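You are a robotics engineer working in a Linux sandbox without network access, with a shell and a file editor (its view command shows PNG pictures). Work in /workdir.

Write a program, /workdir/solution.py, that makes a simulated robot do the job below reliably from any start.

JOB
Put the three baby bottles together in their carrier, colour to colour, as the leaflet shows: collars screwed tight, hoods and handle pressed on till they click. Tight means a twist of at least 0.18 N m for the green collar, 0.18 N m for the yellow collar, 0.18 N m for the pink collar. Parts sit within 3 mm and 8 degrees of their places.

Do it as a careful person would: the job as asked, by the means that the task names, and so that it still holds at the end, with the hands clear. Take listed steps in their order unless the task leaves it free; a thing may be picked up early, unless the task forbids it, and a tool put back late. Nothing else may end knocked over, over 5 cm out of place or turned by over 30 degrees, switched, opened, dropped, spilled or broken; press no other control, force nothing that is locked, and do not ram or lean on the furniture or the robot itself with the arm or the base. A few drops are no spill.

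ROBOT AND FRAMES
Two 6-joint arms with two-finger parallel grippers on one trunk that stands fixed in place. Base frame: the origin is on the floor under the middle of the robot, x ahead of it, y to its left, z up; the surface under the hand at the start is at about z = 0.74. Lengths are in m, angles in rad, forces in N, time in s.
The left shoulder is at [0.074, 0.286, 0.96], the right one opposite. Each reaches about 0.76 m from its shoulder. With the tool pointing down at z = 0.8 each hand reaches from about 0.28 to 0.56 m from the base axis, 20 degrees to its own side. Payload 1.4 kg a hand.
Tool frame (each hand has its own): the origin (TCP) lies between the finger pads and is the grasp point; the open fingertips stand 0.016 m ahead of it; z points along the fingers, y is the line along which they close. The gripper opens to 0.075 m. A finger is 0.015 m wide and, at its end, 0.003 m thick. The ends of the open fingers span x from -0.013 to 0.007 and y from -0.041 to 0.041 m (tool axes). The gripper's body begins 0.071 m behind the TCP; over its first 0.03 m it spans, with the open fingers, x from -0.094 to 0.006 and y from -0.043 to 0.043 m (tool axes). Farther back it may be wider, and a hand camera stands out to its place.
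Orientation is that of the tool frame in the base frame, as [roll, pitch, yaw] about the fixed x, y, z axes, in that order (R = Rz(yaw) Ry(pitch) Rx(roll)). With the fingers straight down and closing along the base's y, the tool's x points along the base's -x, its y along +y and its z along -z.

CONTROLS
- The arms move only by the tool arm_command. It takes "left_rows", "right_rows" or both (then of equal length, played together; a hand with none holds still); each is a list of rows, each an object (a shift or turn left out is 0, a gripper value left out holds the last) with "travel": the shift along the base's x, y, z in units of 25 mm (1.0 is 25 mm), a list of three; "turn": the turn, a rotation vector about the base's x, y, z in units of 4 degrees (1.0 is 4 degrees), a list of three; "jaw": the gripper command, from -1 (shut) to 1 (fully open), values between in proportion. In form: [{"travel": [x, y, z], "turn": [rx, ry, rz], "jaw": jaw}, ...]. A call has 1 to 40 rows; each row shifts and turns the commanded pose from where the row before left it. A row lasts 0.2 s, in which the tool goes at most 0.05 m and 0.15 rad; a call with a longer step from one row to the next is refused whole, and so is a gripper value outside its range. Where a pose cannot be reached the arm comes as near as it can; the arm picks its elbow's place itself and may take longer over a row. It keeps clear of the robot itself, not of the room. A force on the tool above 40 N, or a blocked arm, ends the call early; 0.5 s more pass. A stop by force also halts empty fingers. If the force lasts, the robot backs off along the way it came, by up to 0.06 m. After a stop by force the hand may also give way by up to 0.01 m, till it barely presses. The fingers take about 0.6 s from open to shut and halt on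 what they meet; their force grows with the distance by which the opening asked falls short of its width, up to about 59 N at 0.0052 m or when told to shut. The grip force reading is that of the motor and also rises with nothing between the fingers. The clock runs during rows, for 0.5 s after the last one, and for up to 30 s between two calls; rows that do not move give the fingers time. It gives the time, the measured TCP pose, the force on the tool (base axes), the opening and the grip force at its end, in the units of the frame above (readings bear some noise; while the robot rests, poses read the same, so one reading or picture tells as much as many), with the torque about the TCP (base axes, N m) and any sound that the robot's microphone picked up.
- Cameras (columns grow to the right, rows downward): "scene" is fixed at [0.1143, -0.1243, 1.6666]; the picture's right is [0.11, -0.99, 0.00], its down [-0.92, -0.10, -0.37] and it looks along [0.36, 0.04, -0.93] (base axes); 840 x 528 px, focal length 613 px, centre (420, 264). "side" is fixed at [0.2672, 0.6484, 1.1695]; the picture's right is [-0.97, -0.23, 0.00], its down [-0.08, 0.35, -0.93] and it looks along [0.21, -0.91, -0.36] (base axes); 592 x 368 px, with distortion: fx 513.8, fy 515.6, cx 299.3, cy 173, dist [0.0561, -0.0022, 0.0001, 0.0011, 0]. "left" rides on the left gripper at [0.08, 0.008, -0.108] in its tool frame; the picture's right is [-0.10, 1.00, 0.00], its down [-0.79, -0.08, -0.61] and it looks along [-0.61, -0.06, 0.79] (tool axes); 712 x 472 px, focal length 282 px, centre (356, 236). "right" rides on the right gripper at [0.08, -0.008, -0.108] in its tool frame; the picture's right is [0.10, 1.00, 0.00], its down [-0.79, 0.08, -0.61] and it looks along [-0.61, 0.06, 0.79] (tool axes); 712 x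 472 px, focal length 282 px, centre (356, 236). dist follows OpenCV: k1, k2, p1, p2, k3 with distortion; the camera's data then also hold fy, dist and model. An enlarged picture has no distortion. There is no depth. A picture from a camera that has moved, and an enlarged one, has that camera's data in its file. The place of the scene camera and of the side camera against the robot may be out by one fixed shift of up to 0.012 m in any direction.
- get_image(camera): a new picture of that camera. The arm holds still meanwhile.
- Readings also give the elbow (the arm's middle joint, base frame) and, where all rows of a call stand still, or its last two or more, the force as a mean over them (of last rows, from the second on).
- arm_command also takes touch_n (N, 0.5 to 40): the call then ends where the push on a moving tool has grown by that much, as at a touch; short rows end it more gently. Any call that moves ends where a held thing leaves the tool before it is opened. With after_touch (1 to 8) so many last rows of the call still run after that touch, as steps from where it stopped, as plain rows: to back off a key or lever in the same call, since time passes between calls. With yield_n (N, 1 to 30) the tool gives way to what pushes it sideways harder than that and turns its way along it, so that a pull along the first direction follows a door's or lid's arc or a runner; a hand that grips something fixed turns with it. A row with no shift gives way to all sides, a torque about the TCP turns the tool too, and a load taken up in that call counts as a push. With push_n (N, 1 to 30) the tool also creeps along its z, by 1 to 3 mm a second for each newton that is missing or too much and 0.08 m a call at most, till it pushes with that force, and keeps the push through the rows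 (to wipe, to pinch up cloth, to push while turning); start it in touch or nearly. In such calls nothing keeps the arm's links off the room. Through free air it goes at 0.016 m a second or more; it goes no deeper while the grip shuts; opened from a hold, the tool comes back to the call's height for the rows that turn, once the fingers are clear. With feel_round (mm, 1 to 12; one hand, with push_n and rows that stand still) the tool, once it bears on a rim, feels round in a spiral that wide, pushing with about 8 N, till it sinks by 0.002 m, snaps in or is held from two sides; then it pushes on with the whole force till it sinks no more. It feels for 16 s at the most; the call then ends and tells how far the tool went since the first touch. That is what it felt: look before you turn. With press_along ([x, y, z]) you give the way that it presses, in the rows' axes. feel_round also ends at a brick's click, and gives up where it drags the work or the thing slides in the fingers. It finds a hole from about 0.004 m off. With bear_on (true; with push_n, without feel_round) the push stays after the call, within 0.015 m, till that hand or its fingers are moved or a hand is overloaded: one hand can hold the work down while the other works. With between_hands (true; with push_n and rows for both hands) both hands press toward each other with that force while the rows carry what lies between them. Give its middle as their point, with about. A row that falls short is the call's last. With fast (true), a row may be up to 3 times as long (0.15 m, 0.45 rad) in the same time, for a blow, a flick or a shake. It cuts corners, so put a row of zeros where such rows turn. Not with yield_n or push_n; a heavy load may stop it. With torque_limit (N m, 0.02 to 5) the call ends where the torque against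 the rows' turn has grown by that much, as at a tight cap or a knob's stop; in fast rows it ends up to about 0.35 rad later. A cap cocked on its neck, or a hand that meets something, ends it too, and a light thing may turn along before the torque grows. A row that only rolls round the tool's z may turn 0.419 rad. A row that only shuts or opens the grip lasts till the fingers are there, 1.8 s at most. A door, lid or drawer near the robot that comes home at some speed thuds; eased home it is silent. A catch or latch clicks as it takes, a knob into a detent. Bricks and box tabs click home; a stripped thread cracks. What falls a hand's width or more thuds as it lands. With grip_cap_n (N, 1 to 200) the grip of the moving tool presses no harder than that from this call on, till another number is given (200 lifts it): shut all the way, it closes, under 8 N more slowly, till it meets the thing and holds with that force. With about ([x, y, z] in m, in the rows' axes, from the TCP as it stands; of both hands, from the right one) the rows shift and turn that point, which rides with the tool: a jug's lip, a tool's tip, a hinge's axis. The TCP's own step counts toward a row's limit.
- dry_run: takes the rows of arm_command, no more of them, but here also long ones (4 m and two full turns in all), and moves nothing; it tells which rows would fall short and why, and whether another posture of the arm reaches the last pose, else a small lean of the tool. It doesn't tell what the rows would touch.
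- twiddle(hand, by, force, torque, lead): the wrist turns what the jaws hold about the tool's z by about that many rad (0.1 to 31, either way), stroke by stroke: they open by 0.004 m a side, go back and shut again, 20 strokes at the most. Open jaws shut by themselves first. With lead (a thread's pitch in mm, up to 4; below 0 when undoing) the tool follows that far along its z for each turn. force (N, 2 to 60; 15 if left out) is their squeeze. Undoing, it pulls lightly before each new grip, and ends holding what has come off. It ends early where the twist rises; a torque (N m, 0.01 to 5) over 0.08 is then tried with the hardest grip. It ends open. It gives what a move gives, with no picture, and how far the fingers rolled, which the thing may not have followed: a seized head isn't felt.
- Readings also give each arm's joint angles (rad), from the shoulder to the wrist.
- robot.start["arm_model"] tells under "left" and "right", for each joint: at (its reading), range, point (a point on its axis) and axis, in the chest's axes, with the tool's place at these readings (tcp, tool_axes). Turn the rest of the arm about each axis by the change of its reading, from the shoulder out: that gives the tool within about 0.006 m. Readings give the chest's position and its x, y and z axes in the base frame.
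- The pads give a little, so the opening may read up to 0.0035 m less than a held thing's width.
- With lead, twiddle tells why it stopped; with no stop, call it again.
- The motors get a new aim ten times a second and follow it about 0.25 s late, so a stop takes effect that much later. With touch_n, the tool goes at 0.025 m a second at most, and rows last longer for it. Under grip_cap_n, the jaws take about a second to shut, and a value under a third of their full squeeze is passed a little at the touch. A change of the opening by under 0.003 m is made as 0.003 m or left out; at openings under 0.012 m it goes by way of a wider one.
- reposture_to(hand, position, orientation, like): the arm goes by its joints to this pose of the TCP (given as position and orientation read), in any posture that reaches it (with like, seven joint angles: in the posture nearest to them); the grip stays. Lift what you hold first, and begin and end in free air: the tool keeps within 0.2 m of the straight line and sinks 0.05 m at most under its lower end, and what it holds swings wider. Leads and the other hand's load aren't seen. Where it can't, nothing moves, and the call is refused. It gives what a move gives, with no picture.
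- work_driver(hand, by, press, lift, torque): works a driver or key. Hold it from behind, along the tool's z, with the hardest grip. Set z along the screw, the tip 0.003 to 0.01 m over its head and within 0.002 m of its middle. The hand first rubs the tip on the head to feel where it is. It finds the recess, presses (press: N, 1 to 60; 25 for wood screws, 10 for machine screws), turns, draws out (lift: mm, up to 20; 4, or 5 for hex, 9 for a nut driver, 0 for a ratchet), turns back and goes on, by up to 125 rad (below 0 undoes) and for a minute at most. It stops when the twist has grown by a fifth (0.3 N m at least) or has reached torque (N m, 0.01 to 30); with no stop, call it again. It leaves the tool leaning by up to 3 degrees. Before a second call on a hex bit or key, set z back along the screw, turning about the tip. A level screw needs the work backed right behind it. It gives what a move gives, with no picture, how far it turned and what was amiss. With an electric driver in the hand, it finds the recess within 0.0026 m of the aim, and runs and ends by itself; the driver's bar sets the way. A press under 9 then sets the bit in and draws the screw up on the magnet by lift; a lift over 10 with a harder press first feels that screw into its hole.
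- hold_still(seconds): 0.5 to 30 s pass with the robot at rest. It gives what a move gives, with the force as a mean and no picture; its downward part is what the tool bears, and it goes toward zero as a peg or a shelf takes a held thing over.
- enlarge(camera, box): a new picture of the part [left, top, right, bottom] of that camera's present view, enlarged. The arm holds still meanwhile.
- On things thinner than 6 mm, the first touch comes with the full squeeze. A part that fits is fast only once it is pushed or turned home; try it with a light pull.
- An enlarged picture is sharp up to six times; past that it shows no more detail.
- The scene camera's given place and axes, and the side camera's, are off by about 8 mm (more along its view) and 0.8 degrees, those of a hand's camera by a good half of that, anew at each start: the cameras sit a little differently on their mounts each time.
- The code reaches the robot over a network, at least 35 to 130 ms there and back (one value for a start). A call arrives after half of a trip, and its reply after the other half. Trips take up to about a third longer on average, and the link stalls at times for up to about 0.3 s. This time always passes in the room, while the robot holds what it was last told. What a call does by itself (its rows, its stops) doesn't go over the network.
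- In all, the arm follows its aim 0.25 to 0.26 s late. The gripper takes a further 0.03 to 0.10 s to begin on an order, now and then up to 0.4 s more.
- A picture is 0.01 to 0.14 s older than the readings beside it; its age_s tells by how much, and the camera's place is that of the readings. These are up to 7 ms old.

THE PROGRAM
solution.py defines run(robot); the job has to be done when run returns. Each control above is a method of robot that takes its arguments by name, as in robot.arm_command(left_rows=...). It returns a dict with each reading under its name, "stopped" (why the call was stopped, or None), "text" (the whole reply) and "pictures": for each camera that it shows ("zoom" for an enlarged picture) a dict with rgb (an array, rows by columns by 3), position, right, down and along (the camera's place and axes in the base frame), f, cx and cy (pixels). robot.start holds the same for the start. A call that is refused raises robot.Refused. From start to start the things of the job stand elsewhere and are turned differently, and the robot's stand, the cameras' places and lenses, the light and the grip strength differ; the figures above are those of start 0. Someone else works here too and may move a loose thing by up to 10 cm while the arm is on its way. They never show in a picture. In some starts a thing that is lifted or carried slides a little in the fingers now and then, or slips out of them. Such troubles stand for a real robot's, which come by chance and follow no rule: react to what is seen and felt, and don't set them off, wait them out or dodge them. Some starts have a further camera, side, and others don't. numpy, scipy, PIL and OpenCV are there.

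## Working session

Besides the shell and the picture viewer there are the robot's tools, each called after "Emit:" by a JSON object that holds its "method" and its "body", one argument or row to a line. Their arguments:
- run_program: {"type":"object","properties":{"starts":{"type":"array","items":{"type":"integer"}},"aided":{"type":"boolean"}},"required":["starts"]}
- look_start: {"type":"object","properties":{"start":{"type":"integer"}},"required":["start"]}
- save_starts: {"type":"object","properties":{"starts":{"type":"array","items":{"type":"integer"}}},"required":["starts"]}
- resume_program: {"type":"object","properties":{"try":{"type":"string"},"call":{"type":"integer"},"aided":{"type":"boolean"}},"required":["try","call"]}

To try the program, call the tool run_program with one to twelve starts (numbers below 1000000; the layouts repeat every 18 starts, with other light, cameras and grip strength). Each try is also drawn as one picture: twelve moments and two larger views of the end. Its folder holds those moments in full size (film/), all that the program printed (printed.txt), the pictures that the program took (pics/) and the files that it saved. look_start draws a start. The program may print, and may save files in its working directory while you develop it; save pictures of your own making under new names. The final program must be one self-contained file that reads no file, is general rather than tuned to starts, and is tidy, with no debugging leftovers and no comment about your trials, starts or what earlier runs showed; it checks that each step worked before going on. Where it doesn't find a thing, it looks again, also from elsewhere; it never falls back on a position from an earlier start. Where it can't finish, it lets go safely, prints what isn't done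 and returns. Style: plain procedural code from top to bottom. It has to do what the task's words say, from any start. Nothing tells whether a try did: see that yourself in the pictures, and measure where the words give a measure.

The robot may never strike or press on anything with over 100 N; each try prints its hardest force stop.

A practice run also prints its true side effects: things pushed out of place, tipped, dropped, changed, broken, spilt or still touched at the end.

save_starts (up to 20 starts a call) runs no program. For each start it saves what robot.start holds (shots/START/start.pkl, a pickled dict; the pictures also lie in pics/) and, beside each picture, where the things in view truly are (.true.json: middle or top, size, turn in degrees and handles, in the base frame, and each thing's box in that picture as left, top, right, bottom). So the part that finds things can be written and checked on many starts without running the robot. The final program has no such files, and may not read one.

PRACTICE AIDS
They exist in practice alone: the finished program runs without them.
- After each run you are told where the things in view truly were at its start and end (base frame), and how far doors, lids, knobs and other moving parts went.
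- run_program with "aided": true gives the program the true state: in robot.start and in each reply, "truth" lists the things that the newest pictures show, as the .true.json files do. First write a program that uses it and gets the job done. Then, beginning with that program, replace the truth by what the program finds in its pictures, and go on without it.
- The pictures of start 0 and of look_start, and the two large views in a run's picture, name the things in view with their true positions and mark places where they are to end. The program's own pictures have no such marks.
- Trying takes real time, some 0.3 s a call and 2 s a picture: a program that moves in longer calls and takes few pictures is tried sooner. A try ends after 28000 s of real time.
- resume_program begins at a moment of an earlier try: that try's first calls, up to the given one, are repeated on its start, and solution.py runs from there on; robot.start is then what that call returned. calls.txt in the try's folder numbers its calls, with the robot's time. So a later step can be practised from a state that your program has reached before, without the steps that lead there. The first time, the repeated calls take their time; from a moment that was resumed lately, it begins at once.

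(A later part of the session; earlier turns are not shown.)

```bash
cd /workdir; cat src/e_room.py src/f_find.py
```

```text
from d_motion import *
# ---------------------------------------------------------------- room for the hands

AMPLE = 0.05                                     # no gap needs to be wider
PLATE_HALF = np.array([0.115, 0.0525, PLATE])
TRUNK_FRONT, WORK_HALF_WIDTH = 0.1, 0.6


def block(xs, ys, zs):
    return np.array(list(itertools.product(xs, ys, zs))) * MM


def skin(corners, spacing):
    """Points spread over the skin of a convex body."""
    points = []
    for a, b, c in corners[ConvexHull(corners).simplices]:
        count = int(2 * max(np.linalg.norm([a - b, b - c, c - a], axis=1)) / spacing) + 1
        points += [a + (b - a) * i / count + (c - a) * j / count for i in range(count + 1) for j in range(count + 1 - i)]
    points = np.r_[corners, points]
    return points[np.union1d(np.unique(np.floor(points / spacing), axis=0, return_index=True)[1], np.arange(len(corners)))]


FINGER = np.concatenate([skin(slab_corners(i), spacing * MM) for i, spacing in enumerate((6, 9, 14, 18))])
BODY = np.concatenate([skin(block((-94, 7), (-46, 46), (-66, -101)), 20 * MM),      # palm
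                       skin(block((-76, -12), (-32, 32), (-101, -140)), 30 * MM),   # motor
                       skin(block((-96, 8), (-48, 48), (-140, -215)), 34 * MM),     # wrist
                       skin(block((-12, 72), (-12, 12), (-116, -132)), 20 * MM),    # camera's stalk
                       skin(block((70, 106), (-23, 23), (-101, -137)), 16 * MM)])   # camera


def hand_points(width):
    finger = FINGER + [0, width / 2, 0]
    return np.r_[BODY, finger, finger * [1, -1, 1]]


def part_points(part):
    """Points over a part's skin, in its own frame."""
    circle = np.array([level(angle) for angle in np.arange(0, 360, 30) * DEG])
    points = []
    for name, _, foot in part['pieces']:
        shape = SHAPES[name]
        for i in np.linspace(0, len(shape['radii']) - 1, int(shape['height'] / 0.008) + 2).astype(int):
            points.append(foot + shape['radii'][i] * circle + shape['heights'][i] * UP)
    if part['kind'] == 'carrier':
        points.append(block((-1, 1), (-1, 1), (0, 1)) / MM * PLATE_HALF)
    return np.concatenate(points)


def body_of(hand, width=None):
    """Points over a hand and what it holds, in the tool's frame."""
    loads = [apply(inverse(tool_pose(hand)) @ part_pose(part), part_points(part)) for part in job['parts'] if part['holder'] == hand]
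    return np.concatenate([hand_points(opening(hand) if width is None else width)] + loads)


def forearm_points(hand, poses):
    joints = posture(hand, poses)['points']
    spine = np.r_[np.linspace(joints[:, 2], joints[:, 3], 7), joints[None, :, 4]].transpose(1, 0, 2)
    return (spine[:, :, None] + 0.05 * np.r_[np.eye(3), -np.eye(3)]).reshape(len(poses), -1, 3)


def room_for(hand, leave_out=(), alone=False):
    """What stands in a hand's way just now; alone, as if the other arm had gone."""
    standing = [part for part in job['parts'] if part['holder'] is None and part not in leave_out]
    T = tool_pose(OTHER[hand])
    arm = np.r_[apply(T, body_of(OTHER[hand])), forearm_points(OTHER[hand], T[None])[0]]
    return {'hand': hand, 'pieces': [piece for piece in solids(all_frames()) if piece[0] in standing],
            'plates': [inverse(part_pose(part)) for part in standing if part['kind'] == 'carrier'], 'arm': None if alone else cKDTree(arm)}


def gap_to_parts(room, points):
    """How far each point is from the parts."""
    flat = points.reshape(-1, 3)
    gap = np.full(len(flat), AMPLE)
    low = np.flatnonzero(flat[:, 2] < TABLE + 0.24)
    x, y, z = flat[low].T.copy()
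    for _, shape, _, foot, axis in room['pieces']:
        middle = foot + axis * shape['height'] / 2
        size = abs(axis) * shape['height'] / 2 + shape['radius'] * np.sqrt(1.001 - axis ** 2) + AMPLE
        near = low[(abs(x - middle[0]) < size[0]) & (abs(y - middle[1]) < size[1]) & (z < middle[2] + size[2])]
        height = (flat[near] - foot) @ axis
        aside = np.linalg.norm(flat[near] - foot - np.outer(height, axis), axis=1) - np.interp(height, shape['heights'], shape['bulk'])
        gap[near] = np.minimum(gap[near], np.maximum(aside, abs(height - shape['height'] / 2) - shape['height'] / 2))
    for plate in room['plates']:
        near = low[z < TABLE + AMPLE]
        gap[near] = np.minimum(gap[near], (abs(apply(plate, flat[near])) - PLATE_HALF).max(1))
    return gap.reshape(points.shape[:-1])


def survey_poses(room, poses, body):
    """For each tool pose: its gap to the parts and the other arm, and how much of it is low down beyond the kit's patch."""
    points = spread(poses, body)
    gap = gap_to_parts(room, points).min(1)
    gap = np.min([gap, points[..., 0].min(1) - TRUNK_FRONT, WORK_HALF_WIDTH - abs(points[..., 1]).max(1),
                  points[:, :len(BODY), 2].min(1) - TABLE], axis=0)
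    if room['arm']:
        own = np.concatenate([points[:, ::3], forearm_points(room['hand'], poses)], 1)
        gap = np.minimum(gap, room['arm'].query(own, distance_upper_bound=AMPLE + 0.025)[0].min(1) - 0.025)
    outside = (points[:, ::2, :2] @ job['patch'][:, :2].T + job['patch'][:, 2]).max(-1)
    return gap, (ramp(outside, 0.005, 0.04) * ramp(points[:, ::2, 2] - TABLE, 0.26, 0.03) ** 2).mean(1)


def mark_patch():
    """Notes the patch of table that the kit covers; beyond it other things stand."""
    points = np.concatenate([apply(part_pose(part), part_points(part))[::7, :2] for part in job['parts']]).astype(np.float32)
    job['patch'] = ConvexHull(cv2.approxPolyDP(cv2.convexHull(points * 1000), 5, True)[:, 0] * MM).equations
from e_room import *
# ---------------------------------------------------------------- finding parts in a picture

TABLE_AREA = np.array([(0.17, -0.48), (0.8, 0.48)])


def rest_poses(kind):
    """The ways in which a part can rest on a level surface at height 0, upright first."""
    shape = SHAPES[kind]
    section = np.r_[shape['points'], shape['points'] * [-1, 1]]
    poses = []
    for nr, nz, offset in sorted(np.unique(ConvexHull(section).equations.round(5), axis=0).tolist(), key=lambda face: face[1]):
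        contact = section[abs(section @ [nr, nz] + offset) < 0.3 * MM] @ [-nz, nr] - nr * 0.45 * shape['height']
        if nr >= 0 and contact.min() < 1.5 * MM and contact.max() > -1.5 * MM and np.ptp(contact) > 6 * MM:
            count = 1 if nr < 0.01 else 16 + int(shape['height'] / 0.005)
            poses += [pose(-offset * UP, rot(UP * 2 * np.pi * i / count) @ turn_onto(UP, np.array([nr, 0, -nz]))) for i in range(count)]
    return poses


def scan(view, kind, tint, rest, area):
    """Slides a resting part's outline over an area of the table. Gives the best places as (score, pose)."""
    shape, axis, eye = SHAPES[kind], rest[:3, 2], view['T'][:3, 3]
    xs, ys = (np.arange(low, high, 2.5 * MM) for low, high in area.T)
    middles = np.stack(np.meshgrid(xs, ys, [TABLE + rest[2, 3] + axis[2] * shape['height'] / 2]), -1).reshape(-1, 3)
    pixels, depth = project(view, middles)
    if ('near', tint) not in view:
        view['near', tint] = cv2.resize(colour_map(view, tint), None, fx=0.25, fy=0.25, interpolation=cv2.INTER_AREA)
    keep = in_picture(view, pixels, depth)
    middles, pixels, depth = middles[keep], pixels[keep], depth[keep]
    cells = np.unique(np.floor(middles / 0.07), axis=0, return_inverse=True)[1].ravel()
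    found = []
    for cell in np.unique(cells):
        feet = middles[cells == cell] - axis * shape['height'] / 2
        scale = view['f'] / depth[cells == cell].mean()
        around = pixels[cells == cell, None] + scale * shape['radius'] * np.array([(0, 0), (0.8, 0), (-0.8, 0), (0, 0.8), (0, -0.8)])
        feet = feet[sample(view['near', tint], around / 4).mean(1) > 0.12]
        if not len(feet):
            continue
        centre = feet.mean(0)
        edge = outline(shape, centre, axis, eye, (shape['radius'] + shape['height'] / 3) / 8)
        normals = edge_normals(view, edge)[1] * max(1.5, 2 * MM * scale)
        spots = project(view, edge['points'] + (feet - centre)[:, None])[0]
        inside, outside = (sample(colour_map(view, tint), spots + sign * normals) for sign in (-1, 1))
        contrast = np.linalg.norm(sample(view['rgb'], spots - normals) - sample(view['rgb'], spots + normals), axis=2)
        border = np.where(edge['bore'], 1, 1 - (0.2 if tint == 'white' else 0.7) * outside)
        score = (inside * border * ramp(contrast, 0.02, 0.1)).mean(1)
        found.append((score.max(), pose(feet[score.argmax()], rest[:3, :3])))
    return sorted((each for each in found if each[0] > 0.3), key=lambda each: -each[0])


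def middle_of(part, T=None):
    return apply(part_pose(part) if T is None else T, UP * SHAPES[part['pieces'][0][0]]['height'] / 2)


def overlaps(part, T):
    """Whether a part at T would stand where another one is."""
    middle = middle_of(part, T)
    for other, shape, _, foot, axis in solids(all_frames()):
        along = np.clip((middle - foot) @ axis, 0, shape['height'])
        if other is not part and np.linalg.norm(middle - foot - along * axis) < 0.6 * shape['radius'] + 0.6 * SHAPES[part['pieces'][0][0]]['radius']:
            return True
    return False


def tint_share(view, part):
    """How much of the part's expected area has its tint."""
    T, shares = part_pose(part), []
    frames = all_frames()
    for tint, edge in visible_edges(view, part, frames, solids(frames)):
        pixels, normals = edge_normals(view, moved(edge, T))
        shares += list(sample(colour_map(view, tint), (pixels - 2 * normals)[:, None])[:, 0])
    return np.mean(shares) if shares else 0.0


def shows(part):
    """Whether the last picture bore the part out."""
    return part['fit'] > 0.5 and part['seen'] >= 12


def try_place(view, part, T):
    """Takes the part to be at T if its outline then fits the picture."""
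    x, P, local = job['x'].copy(), job['P'].copy(), part['local']
    put_at(part, T, np.zeros(6))
    upright = adjoint(pose(np.zeros(3), T[:3, :3].T))
    job['P'][part['slot'], part['slot']] = upright @ np.diag(np.square([0.04, 0.04, 0.0003, 0.003, 0.003, 0.2])) @ upright.T
    job['parts'].append(part)
    observe(view, [part], rough=False)
    if part['fit'] <= (0.6 if part['colour'] == 'white' else 0.7) or part['seen'] < 20 or tint_share(view, part) < 0.5:
        job['parts'].pop()
        job.update(x=x, P=P)
        part.update(local=local, fit=0.0)


def carrier_places(view):
    """Poses of the carrier that two of its rings suggest."""
    rings = {tint: scan(view, 'ring', tint, pose(UP * PLATE), TABLE_AREA)[:3] for tint in COLOURS}
    found = []
    for first, second in (('green', 'pink'), ('green', 'yellow'), ('yellow', 'pink')):
        for (score_a, A), (score_b, B) in itertools.product(rings[first], rings[second]):
            span = B[:3, 3] - A[:3, 3]
            if abs(np.linalg.norm(span) / np.linalg.norm(RING_AT[second] - RING_AT[first]) - 1) < 0.1:
                R = rot(UP * np.arctan2(span[1], span[0]))
                found.append(((score_a + score_b) / 2, pose((A + B)[:3, 3] / 2 - R @ (RING_AT[first] + RING_AT[second]) / 2, R)))
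    return found


def missing():
    return [part for part in job['kit'] if part not in job['parts']]


def carried_over(T, middle, before, after):
    """Where a resting part lies that the camera saw at T, now that the camera's own place is known better."""
    eye, ray = after[:3, 3], after[:3, :3] @ before[:3, :3].T @ (middle - before[:3, 3])
    return pose(eye + ray * (middle[2] - eye[2]) / ray[2] - middle) @ T


def find(view, wanted, least=0.55, fallen=False, area=TABLE_AREA):
    """Seeks parts whose places aren't known; with fallen, in any way that they can lie."""
    view['T'] = before = camera_frame(view['camera'])[0]
    offers = []
    for part in {part['name']: part for part in wanted}.values():
        if part['kind'] == 'carrier':
            places = carrier_places(view)
        else:
            rests = rest_poses(part['kind'])[:None if fallen else 1]
            places = [place for rest in rests for place in scan(view, *part['pieces'][0][:2], rest, area)]
        offers += [(score, part['name'], T) for score, T in sorted(places, key=lambda place: -place[0])[:10] if score > least]
    for score, name, T in sorted(offers, key=lambda offer: -offer[0]):
        part = next((part for part in wanted if part['name'] == name and part not in job['parts']), None)
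        if part:
            T = carried_over(T, middle_of(part, T), before, camera_frame(view['camera'])[0])
            if part['kind'] == 'carrier' or not overlaps(part, T):
                try_place(view, part, T)
                dev('tried', name, score, T[:3, 3], part in job['parts'], quiet=True)  # DEV


def review(view):
    """Follows loose parts that aren't where the picture should show them. Gives those that have moved."""
    moved_parts = []
    for part in [part for part in job['parts'] if part['loose'] and not part['holder'] and part['seen'] >= 20 and part['fit'] < 0.4]:
        before = part_pose(part)[:3, 3]
        job['parts'].remove(part)
        find(view, [part], 0.6, area=before[:2] + np.array([[-0.13], [0.13]]))
        if part not in job['parts']:
            job['parts'].append(part)
        elif np.linalg.norm(part_pose(part)[:3, 3] - before) > 0.004:
            dev('MOVED', part['name'], before, part_pose(part)[:3, 3], view=view)  # DEV
            moved_parts.append(part)
    return moved_parts


def look(camera, middle=None, reach=None):
    view = take_picture(camera) if middle is None else close_up(camera, middle, reach)
    observe(view, job['parts'])
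    dev(view=view, quiet=True, keep=any(part['holder'] for part in job['parts']))  # DEV
    return view


def look_at(parts, cameras, middle, reach):
    """Looks with each camera in turn. True if each of the parts was made out."""
    shown = []
    for camera in cameras:
        view = look(camera, middle, reach)
        for part in parts:
            if part['seen'] >= 30 and part['fit'] < 0.6:
                loosen(part, [0.001, 0.001, 0.001 * bool(part['holder']), 0.01, 0.01, 0.01 * (part['kind'] == 'carrier')])
                observe(view, [part])
                dev('  refit', part['name'], part['fit'], quiet=True)  # DEV
        shown += [part for part in parts if shows(part)]
    return all(part in shown for part in parts)


def list_kit():
    kinds = [('carrier', 'white'), ('handle', 'white')] + [('vent', 'blue'), ('teat', 'amber')] * 3
    kinds += itertools.product(('bottle', 'collar', 'hood'), COLOURS)
    job['kit'] = [add_part(kind, colour, np.eye(4), np.zeros(6)) for kind, colour in kinds]
    job['patch'] = np.array([[0.0, 0.0, 1.0]])


def the(kind, colour=None):
    return next(part for part in job['kit'] if part['kind'] == kind and colour in (None, part['colour']))
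```

```bash
cd /workdir; cat src/g_plan.py src/h_hands.py
```

```text
from f_find import *
# ---------------------------------------------------------------- choosing routes

def swing(hand, A, B):
    """Poses from A to B with every joint turning evenly."""
    a, b = posture(hand, np.array([A, B]))['angles']
    return tool_at(hand, np.linspace(a, b, int((abs(b - a) * [1, 1, 1, 0.6, 0.6, 0.4]).max() / 0.04) + 2))


def reach_slack(hand, poses):
    """How far true tool poses are from the arm's limits."""
    middle = poses[len(poses) // 2]
    return posture(hand, poses @ inverse(middle) @ reading_for(hand, middle))['slack']


def way_cost(room, poses, body, least):
    """The length of a way, with a surcharge where it is tight."""
    gap, exposed = survey_poses(room, poses, body)
    if gap.min() < least:
        return np.inf
    steps = np.linalg.norm(np.diff(spread(poses, np.array([[0, 0, 0], [0, 0, -0.2], [0.1, 0, -0.1]])), axis=0), axis=2).max(1)
    return steps @ (1 + 25 * ramp(gap, 0.045, 0) ** 2 + 30 * exposed)[1:]


def ways_up(room, T, body):
    """Straight ways from a pose into more open space, as (cost, poses)."""
    hand = room['hand']
    least = min(survey_poses(room, T[None], body)[0][0] - 0.003, 0.01)
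    slack = min(reach_slack(hand, T[None])[0], 0.002)
    ways = [(0.0, T[None])]
    for rise, back in itertools.product((0, 0.03, 0.06, 0.1, 0.14, 0.18, 0.24), (0, 0.02, 0.07, 0.14)):
        top = pose(rise * UP - back * level(heading(hand, T[:3, 3]))) @ T
        poses = between(T, top, np.linspace(0, 1, int(np.hypot(rise, back) / 0.016) + 2))
        if rise + back and reach_slack(hand, poses).min() > slack - 0.001:
            ways.append((way_cost(room, poses, body, least), poses))
    return [way for way in ways if np.isfinite(way[0])]


def paced(room, poses, body):
    """Thins out the poses of a way, one for each row, so that the hand goes faster the more room it has."""
    pace = np.clip(0.9 * survey_poses(room, poses, body)[0][1:], 0.012, 0.043)
    rows = np.cumsum(np.maximum(np.linalg.norm(np.diff(poses[:, :3, 3], axis=0), axis=1) / pace,
                                np.linalg.norm(rotvec(poses[1:, :3, :3] @ poses[:-1, :3, :3].transpose(0, 2, 1)), axis=1) / pace / 3))
    if not len(rows):
        return poses
    marks = np.interp(np.linspace(0, rows[-1], int(rows[-1]) + 2)[1:], np.r_[0, rows], np.arange(len(poses)))
    return np.array([between(poses[int(mark)], poses[int(np.ceil(mark))], [mark % 1])[0] for mark in marks])


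def route(hand, goal, body):
    """Poses that take a hand to the goal clear of everything, or None."""
    room, start = room_for(hand), tool_pose(hand)
    least = min(survey_poses(room, np.array([start, goal]), body)[0].min() - 0.003, 0.01)
    if survey_poses(room, goal[None], body)[0][0] < 0.001:
        return None
    perch = hand_at(hand, (heading(hand, start[:3, 3]) + heading(hand, goal[:3, 3])) / 2, 0.42, 1.15, 55 * DEG)
    choices = []
    for (up_cost, up), (down_cost, down) in itertools.product(ways_up(room, start, body), ways_up(room, goal, body)):
        for stops in ([up[-1], down[-1]], [up[-1], perch, down[-1]]):
            length = np.linalg.norm(np.diff(np.array(stops)[:, :3, 3], axis=0), axis=1).sum()
            choices.append((up_cost + down_cost, length, up, stops, down))
    best_cost, best = np.inf, None
    for number, (cost, length, up, stops, down) in enumerate(sorted(choices, key=lambda choice: choice[0] + choice[1])):
        if cost + length > best_cost - 0.1 or (number > 60 and best is not None):
            break
        across = np.concatenate([swing(hand, A, B) for A, B in zip(stops, stops[1:])])
        if survey_poses(room, across[::5], body)[0].min() > least:
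            cost += way_cost(room, across, body, least)
            if cost < best_cost:
                best_cost, best = cost, (up, across, down[::-1])
    job['route'] = (number, best_cost)  # DEV
    return best and np.concatenate([paced(room, leg, body) for leg in best if len(leg) > 1])


def hand_at(hand, angle, distance, height, tilt):
    """A tool pose in line with the arm."""
    return pose(arm_base(hand) * [1, 1, 0] + distance * level(angle) + height * UP, leaning(angle, tilt))


def rest_pose(hand):
    return hand_at(hand, 42 * DEG * SIDE[hand], 0.25, 1.02, 10 * DEG)


# ---------------------------------------------------------------- choosing grips

TILTS = np.arange(15, 73, 3) * DEG
TURNS = np.arange(-70, 71, 10) * DEG
# height of the fingertips above the part's foot, squeeze in N, and the opening that is read when it is held
GRIPS = {kind: {'tip': tip * MM, 'force': force, 'width': width * MM, 'top': SHAPES[shape]['height'] + base * MM,
                'open': min(2 * SHAPES[shape]['radius'] + 0.018, 0.075)}
         for kind, shape, base, tip, force, width in (('bottle', 'bottle', 0, 62, 20, 46), ('vent', 'vent', 0, 6, 12, 33),
                                                      ('teat', 'teat', 0, 6.5, 5, 20), ('collar', 'collar', 0, 2.5, 25, 43.7),
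                                                      ('hood', 'hood', 0, 3, 15, 42), ('handle', 'handle', 0, 160, 35, 28.5),
                                                      ('capped bottle', 'collar', 132, 104, 200, 43.7))}
FINGERTIP = np.array([6.5, 0, 16.5]) * MM   # the lowest corner of a leaning finger


def grasp_pose(foot, grip, yaw, tilt):
    """The tool pose that takes an upright part with its foot here."""
    R = leaning(yaw, tilt)
    depth = max(-2.5, 6 - 11.5 * np.cos(tilt)) * MM
    return pose(foot + grip['tip'] * UP + depth * level(yaw) - R @ FINGERTIP, R)


def pose_costs(room, poses, width, lift):
    """How awkward each tool pose is; it must be clear of everything and within reach, also when raised by lift."""
    slack, high = (reach_slack(room['hand'], raised(poses, height)) for height in (0, lift))
    slack = np.minimum(slack, reach_slack(room['hand'], raised(poses, min(lift, 0.05))))
    costs, fit = np.full(len(poses), np.inf), slack > 0.002
    if fit.any():
        gap, exposed = survey_poses(room, poses[fit], hand_points(width))
        costs[fit] = np.where(gap > 0.003, 0.012 / abs(gap) + 0.008 / slack[fit] + 20 * exposed + 3 * (high[fit] < 0.004), np.inf)
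    return costs


def grasp_costs(hand, foot, grip, leave_out, lift):
    """The cost of gripping at a place for each tilt (rows) and each turn from the arm's heading (columns)."""
    poses = np.array([grasp_pose(foot, grip, heading(hand, foot) + turn, tilt) for tilt in TILTS for turn in TURNS])
    costs = pose_costs(room_for(hand, leave_out, alone=True), poses, grip['open'], lift).reshape(len(TILTS), len(TURNS))
    return costs + 2 * (TILTS[:, None] - 30 * DEG) ** 2 + 0.5 * TURNS ** 2


def taking_costs(part, grip):
    foot = part_pose(part)[:3, 3]
    return {hand: grasp_costs(hand, foot, grip, [part], grip['top'] - grip['tip'] + 0.025) for hand in HANDS}


def seat_point(seat):
    return seat['at'] if seat['base'] is None else apply(part_pose(seat['base']), seat['at'])


def placing_costs(seat, grip):
    leave_out = [seat['base']] if seat['base'] and seat['base']['kind'] != 'carrier' else []
    return {hand: grasp_costs(hand, seat_point(seat), grip, leave_out, seat['lift']) for hand in HANDS}


def best_carry(taking, placing):
    """The cheapest hand and tilt for both ends of a carry, with the turn for each."""
    options = [{'cost': taking[hand][i].min() + placing[hand][i].min(), 'hand': hand, 'tilt': tilt,
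                'turn': TURNS[taking[hand][i].argmin()], 'seat turn': TURNS[placing[hand][i].argmin()]}
               for hand in HANDS for i, tilt in enumerate(TILTS)]
    return min(options, key=lambda option: option['cost'])


def longest_stroke(collar, bottle):
    """The hand, tilt and two turns between which a collar on its bottle can be twisted farthest."""
    options = []
    for hand in HANDS:
        costs = grasp_costs(hand, part_pose(collar)[:3, 3], GRIPS['collar'], [collar, bottle], 0.04)
        for i, first, last in itertools.product(range(len(TILTS)), range(len(TURNS)), range(len(TURNS))):
            if 0 < first - last <= 9:
                options.append({'cost': costs[i, last:first + 1].max() - 3 * (TURNS[first] - TURNS[last]), 'hand': hand,
                                'tilt': TILTS[i], 'turn': TURNS[first], 'span': TURNS[first] - TURNS[last]})
    return min(options, key=lambda option: option['cost'])


def best_lookout(hand, parts, middle):
    """A pose from which an idle hand's camera sees the parts well, and from the side of the working hand's."""
    poses = []
    for turn, tilt, distance in itertools.product(np.arange(-45, 46, 15) * DEG, (3 * DEG, 18 * DEG, 33 * DEG), (0.13, 0.19, 0.27)):
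        R = leaning(heading(hand, middle) + turn, tilt)
        poses.append(pose(middle - distance * R @ job['mount'][hand]['T'][:3, 2], R))
    poses = np.array(poses)
    poses = poses[reach_slack(hand, poses) > 0.01]
    frames, mount = all_frames(), job['mount'][hand]
    pieces, ahead = solids(frames), unit((middle - camera_frame(OTHER[hand])[0][:3, 3]) * [1, 1, 0])
    options = []
    for T, gap, exposed in zip(poses, *survey_poses(room_for(hand), poses, hand_points(0.075))):
        if gap > 0.02:
            view = dict(mount, T=T @ mount['T'], rgb=np.zeros(tuple(mount['size'][::-1]) + (0,)))
            ray = middle - view['T'][:3, 3]
            counts = [sum(len(edge['points']) for _, edge in visible_edges(view, part, dict(frames, **{hand: (T, frames[hand][1])}), pieces))
                      for part in parts]
            aside = np.linalg.norm(np.cross(unit(ray), ahead))
            options.append((np.log(np.add(counts, 2)).mean() + aside + 10 * gap - 20 * exposed, T))
    return [T for _, T in sorted(options, key=lambda option: -option[0])[:3]]


# For each kind of part, in mm: how far above its seat it first meets its base, passes over it, and should be able to go;
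# the gap at which it is lined up, where its lowering stops, and how much of the joint a close look takes in
SEATS = {'bottle': (20, 20, 60, 4, 1, 65), 'handle': (18, 18, 180, 3, 4, 80), 'vent': (11, 11, 50, 1.8, 0, 45),
         'teat': (4, 4, 45, 1.8, 0, 45), 'collar': (9.1, 42, 70, 1.8, 0, 50), 'hood': (7.5, 38, 70, 1.8, 0, 55)}
ON_BOTTLE = {'vent': 101 * MM, 'teat': 114 * MM, 'collar': 108 * MM, 'hood': 112 * MM}


def make_seat(kind, base, colour=None):
    """Where a part of this kind belongs on its base."""
    at = ON_BOTTLE[kind] * UP if kind in ON_BOTTLE else RING_AT.get(colour, PEG_AT)
    return dict(zip(('meets', 'clears', 'lift', 'gap', 'stops', 'sight'), np.array(SEATS[kind]) * MM), base=base, at=at)
from g_plan import *
# ---------------------------------------------------------------- taking, carrying and letting go

def travel(hand, goal, width=None):
    """Takes a hand to the goal by a clear route. True if it got there."""
    way = route(hand, goal, body_of(hand, max(width or 0, opening(hand))))
    dev('travel', hand, goal[:3, 3], job.get('route'), None if way is None else len(way), quiet=way is not None)  # DEV
    return way is not None and not move(hand, way, 0.045, jaw=None if width is None else jaw_for(width))


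def rest(hand):
    """Takes a hand out of the way."""
    if np.linalg.norm((tool_pose(hand) - rest_pose(hand))[:3, 3]) > 0.04 and not travel(hand, rest_pose(hand), 0.075):
        lift(hand, 0.04)
        if not travel(hand, rest_pose(hand), 0.075):
            raise RuntimeError(f'the {hand} hand finds no way back')


def lift(hand, height):
    return move(hand, [raised(tool_pose(hand), height)], 0.01)


def watch(hand, parts, middle):
    """Brings an idle hand's camera to bear on the parts."""
    return any(travel(hand, T, 0.075) for T in best_lookout(hand, parts, middle))


def holds(hand, grip):
    return opening(hand) > 0.6 * grip['width'] and job['reply'][hand + '_gripper_force'] > 1


def forget(part):
    """The part isn't where it was thought to be."""
    dev('FORGET', part['name'], part_pose(part)[:3, 3])  # DEV
    pass_to(part, None)
    job['parts'].remove(part)


def reach_round(part, grip, carry):
    """Brings the open fingers round a part. False if that has to be planned anew."""
    hand, before = carry['hand'], part_pose(part)[:3, 3]
    yaw = heading(hand, before) + carry['turn']

    def goal(height):
        return raised(grasp_pose(part_pose(part)[:3, 3], grip, yaw, carry['tilt']), height)

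    rest(OTHER[hand])
    if not travel(hand, goal(grip['top'] - grip['tip'] + 0.025), grip['open']) or review(look(hand)):
        return False
    if not shows(part) and not look_at([part], [hand], middle_of(part), 0.03 + grip['top'] / 2):
        watch(OTHER[hand], [part], middle_of(part))
        if not look_at([part], [OTHER[hand]], middle_of(part), 0.03 + grip['top'] / 2):
            forget(part)
            return False
    if move(hand, [goal(grip['top'] - grip['tip'] + 0.012), goal(0.006)], 0.01):
        return False
    look(hand, part_pose(part)[:3, 3] + grip['tip'] * UP, 0.06)
    settle(hand, goal(0), 0.0015, 3)
    dev('at', part['name'], hand, 'tilt %.0f turn %.0f' % (carry['tilt'] / DEG, carry['turn'] / DEG), 'miss', (goal(0) - tool_pose(hand))[:3, 3] * 1e3, '%.2f' % part['fit'])  # DEV
    return True


def see_held(part, cameras):
    """Finds how a part sits in the fingers, however it may have slid. False if it isn't there."""
    for slide in (0.001, 0.004, 0.01):
        loosen(part, [slide] * 3 + [20 * slide] * 2 + [0])
        if look_at([part], cameras, middle_of(part), 0.025 + 0.6 * SHAPES[part['kind']]['height']):
            return True
    return False


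def take(part, grip, carry):
    """Picks a part up. True if it is then in the fingers."""
    hand = carry['hand']
    if not reach_round(part, grip, carry):
        return False
    set_jaws(hand, 0, grip_cap_n=grip['force'])
    loosen(part, [0.0015, 0.0015, 0.0003, 0.02, 0.02, 0])
    pass_to(part, hand)
    if abs(opening(hand) - grip['width']) < 0.005 and not lift(hand, 0.03) and holds(hand, grip) and see_held(part, [hand]):
        dev('held', (inverse(tool_pose(hand)) @ part_pose(part))[:3, 3] * 1e3, part_pose(part)[:2, 2] / DEG, opening(hand), '%.2f' % part['fit'])  # DEV
        return True
    dev('NOT HELD', opening(hand), job['reply'][hand + '_gripper_force'], part['fit'])  # DEV
    give_up(part, grip)
    return False


def let_go(part, grip):
    hand = part['holder']
    pass_to(part, None)
    set_jaws(hand, min(opening(hand) + 0.014, grip['open']))


def give_up(part, grip):
    """Leaves a part that isn't properly held, low over where it is, to be found again."""
    hand = part['holder']
    if holds(hand, grip):
        points = apply(part_pose(part), part_points(part))
        drop = min(points[:, 2].min() - TABLE, gap_to_parts(room_for(hand), points).min())
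        lift(hand, -np.clip(drop - 0.002, 0, 0.03))
    let_go(part, grip)
    lift(hand, 0.04)
    forget(part)


def hold_pose(part, foot, yaw):
    """The tool pose that stands a held part upright with its foot here."""
    local = inverse(tool_pose(part['holder'])) @ part_pose(part)
    R = leaning(yaw, np.arctan2(-local[0, 2], -local[2, 2]))
    R = turn_onto(R @ local[:3, 2], UP) @ R
    return pose(foot - R @ local[:3, 3], R)


def off_seat(part, seat):
    """How far a part is beside its seat, how far above it, and how much it leans."""
    T = part_pose(part)
    miss = T[:3, 3] - seat_point(seat)
    return np.linalg.norm(miss[:2]), miss[2], np.arccos(min(T[2, 2], 1))


def look_at_seat(part, seat, reach):
    """Looks at a part and its base from two sides."""
    middle = part_pose(part)[:3, 3] + 0.005 * UP
    return look_at([part, seat['base']], HANDS, middle, reach)


def bring_over(part, grip, seat, yaw):
    """Carries a held part to just over its seat, and has the other hand watch. False if the part is lost on the way."""
    hand = part['holder']
    for _ in range(3):
        arrived = travel(hand, hold_pose(part, seat_point(seat) + (seat['clears'] + 0.018) * UP, yaw))
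        if not holds(hand, grip):
            return False
        if arrived:
            watch(OTHER[hand], [part, seat['base']], seat_point(seat) + seat['meets'] * UP)
            loosen(seat['base'], [0.001, 0.001, 0, 0, 0, 0.01 * (seat['base']['kind'] == 'carrier')])
            loosen(part, [0.001] * 3 + [0.02, 0.02, 0])
            if look_at_seat(part, seat, 0.09):
                return True
        dev('NOT OVER', arrived)  # DEV
        if not see_held(part, [hand]):
            return False
    return False


def line_up(part, grip, seat, yaw, tolerance):
    """Brings a held part right over its seat, all but touching. True when it is there."""
    hand = part['holder']
    for attempt in range(14):
        creep(hand, hold_pose(part, seat_point(seat) + (seat['meets'] + seat['gap']) * UP, yaw))
        if not holds(hand, grip):
            return False
        loosen(part, [0.0002] * 3 + [0.004, 0.004, 0])
        loosen(seat['base'], [0.0003, 0.0003, 0, 0, 0, 0])
        dev('  pre', (part_pose(part)[:3, 3] - seat_point(seat) - seat['meets'] * UP) * 1e3, quiet=True)  # DEV
        seen = look_at_seat(part, seat, seat['sight'])
        aside, above, lean = off_seat(part, seat)
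        dev('  off', (part_pose(part)[:3, 3] - seat_point(seat) - seat['meets'] * UP) * 1e3, '%.1f' % (lean / DEG), seen, '%.2f %.2f' % (part['fit'], seat['base']['fit']))  # DEV
        if seen and aside < tolerance * (1 + attempt / 14) and above - seat['meets'] < seat['gap'] + 0.0015 and lean < 3 * DEG:
            return True
        if not seen and not see_held(part, HANDS):
            return False
    return False


def drop_on(part, grip, seat, yaw):
    """Lets a light part fall the last bit onto its seat. True if it then sits there."""
    hand = part['holder']
    if not line_up(part, grip, seat, yaw, 0.0006):
        return False
    let_go(part, grip)
    put_at(part, pose(seat_point(seat) + 0.001 * UP), [0.0015, 0.0015, 0.003, 0.05, 0.05, 0])
    seen = look_at_seat(part, seat, seat['sight'])
    aside, above, lean = off_seat(part, seat)
    dev('dropped', part['name'], seen, '%.1f %.1f %.1f' % (aside * 1e3, above * 1e3, lean / DEG), '%.2f' % part['fit'], truth=part)  # DEV
    return seen and aside < 0.002 and abs(above) < 0.0025 and lean < 6 * DEG


def lower_into(part, grip, seat, yaw):
    """Lowers a held part into or onto its seat. True if it went all but home."""
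    hand = part['holder']
    for _ in range(4):
        if not line_up(part, grip, seat, yaw, 0.001):
            return False
        move(hand, [hold_pose(part, seat_point(seat) + seat['stops'] * UP, yaw)], 0.004)
        above = off_seat(part, seat)[1] - seat['stops']
        dev('lowered', '%.1f' % (above * 1e3), job['reply'][hand + '_ft_force'])  # DEV
        if above < 0.005 and holds(hand, grip):
            return True
        lift(hand, 0.008)
        loosen(part, [0.001] * 3 + [0.02, 0.02, 0])
        loosen(seat['base'], [0.001, 0.001, 0, 0, 0, 0.01])
        look_at_seat(part, seat, 0.09)
    return False
```

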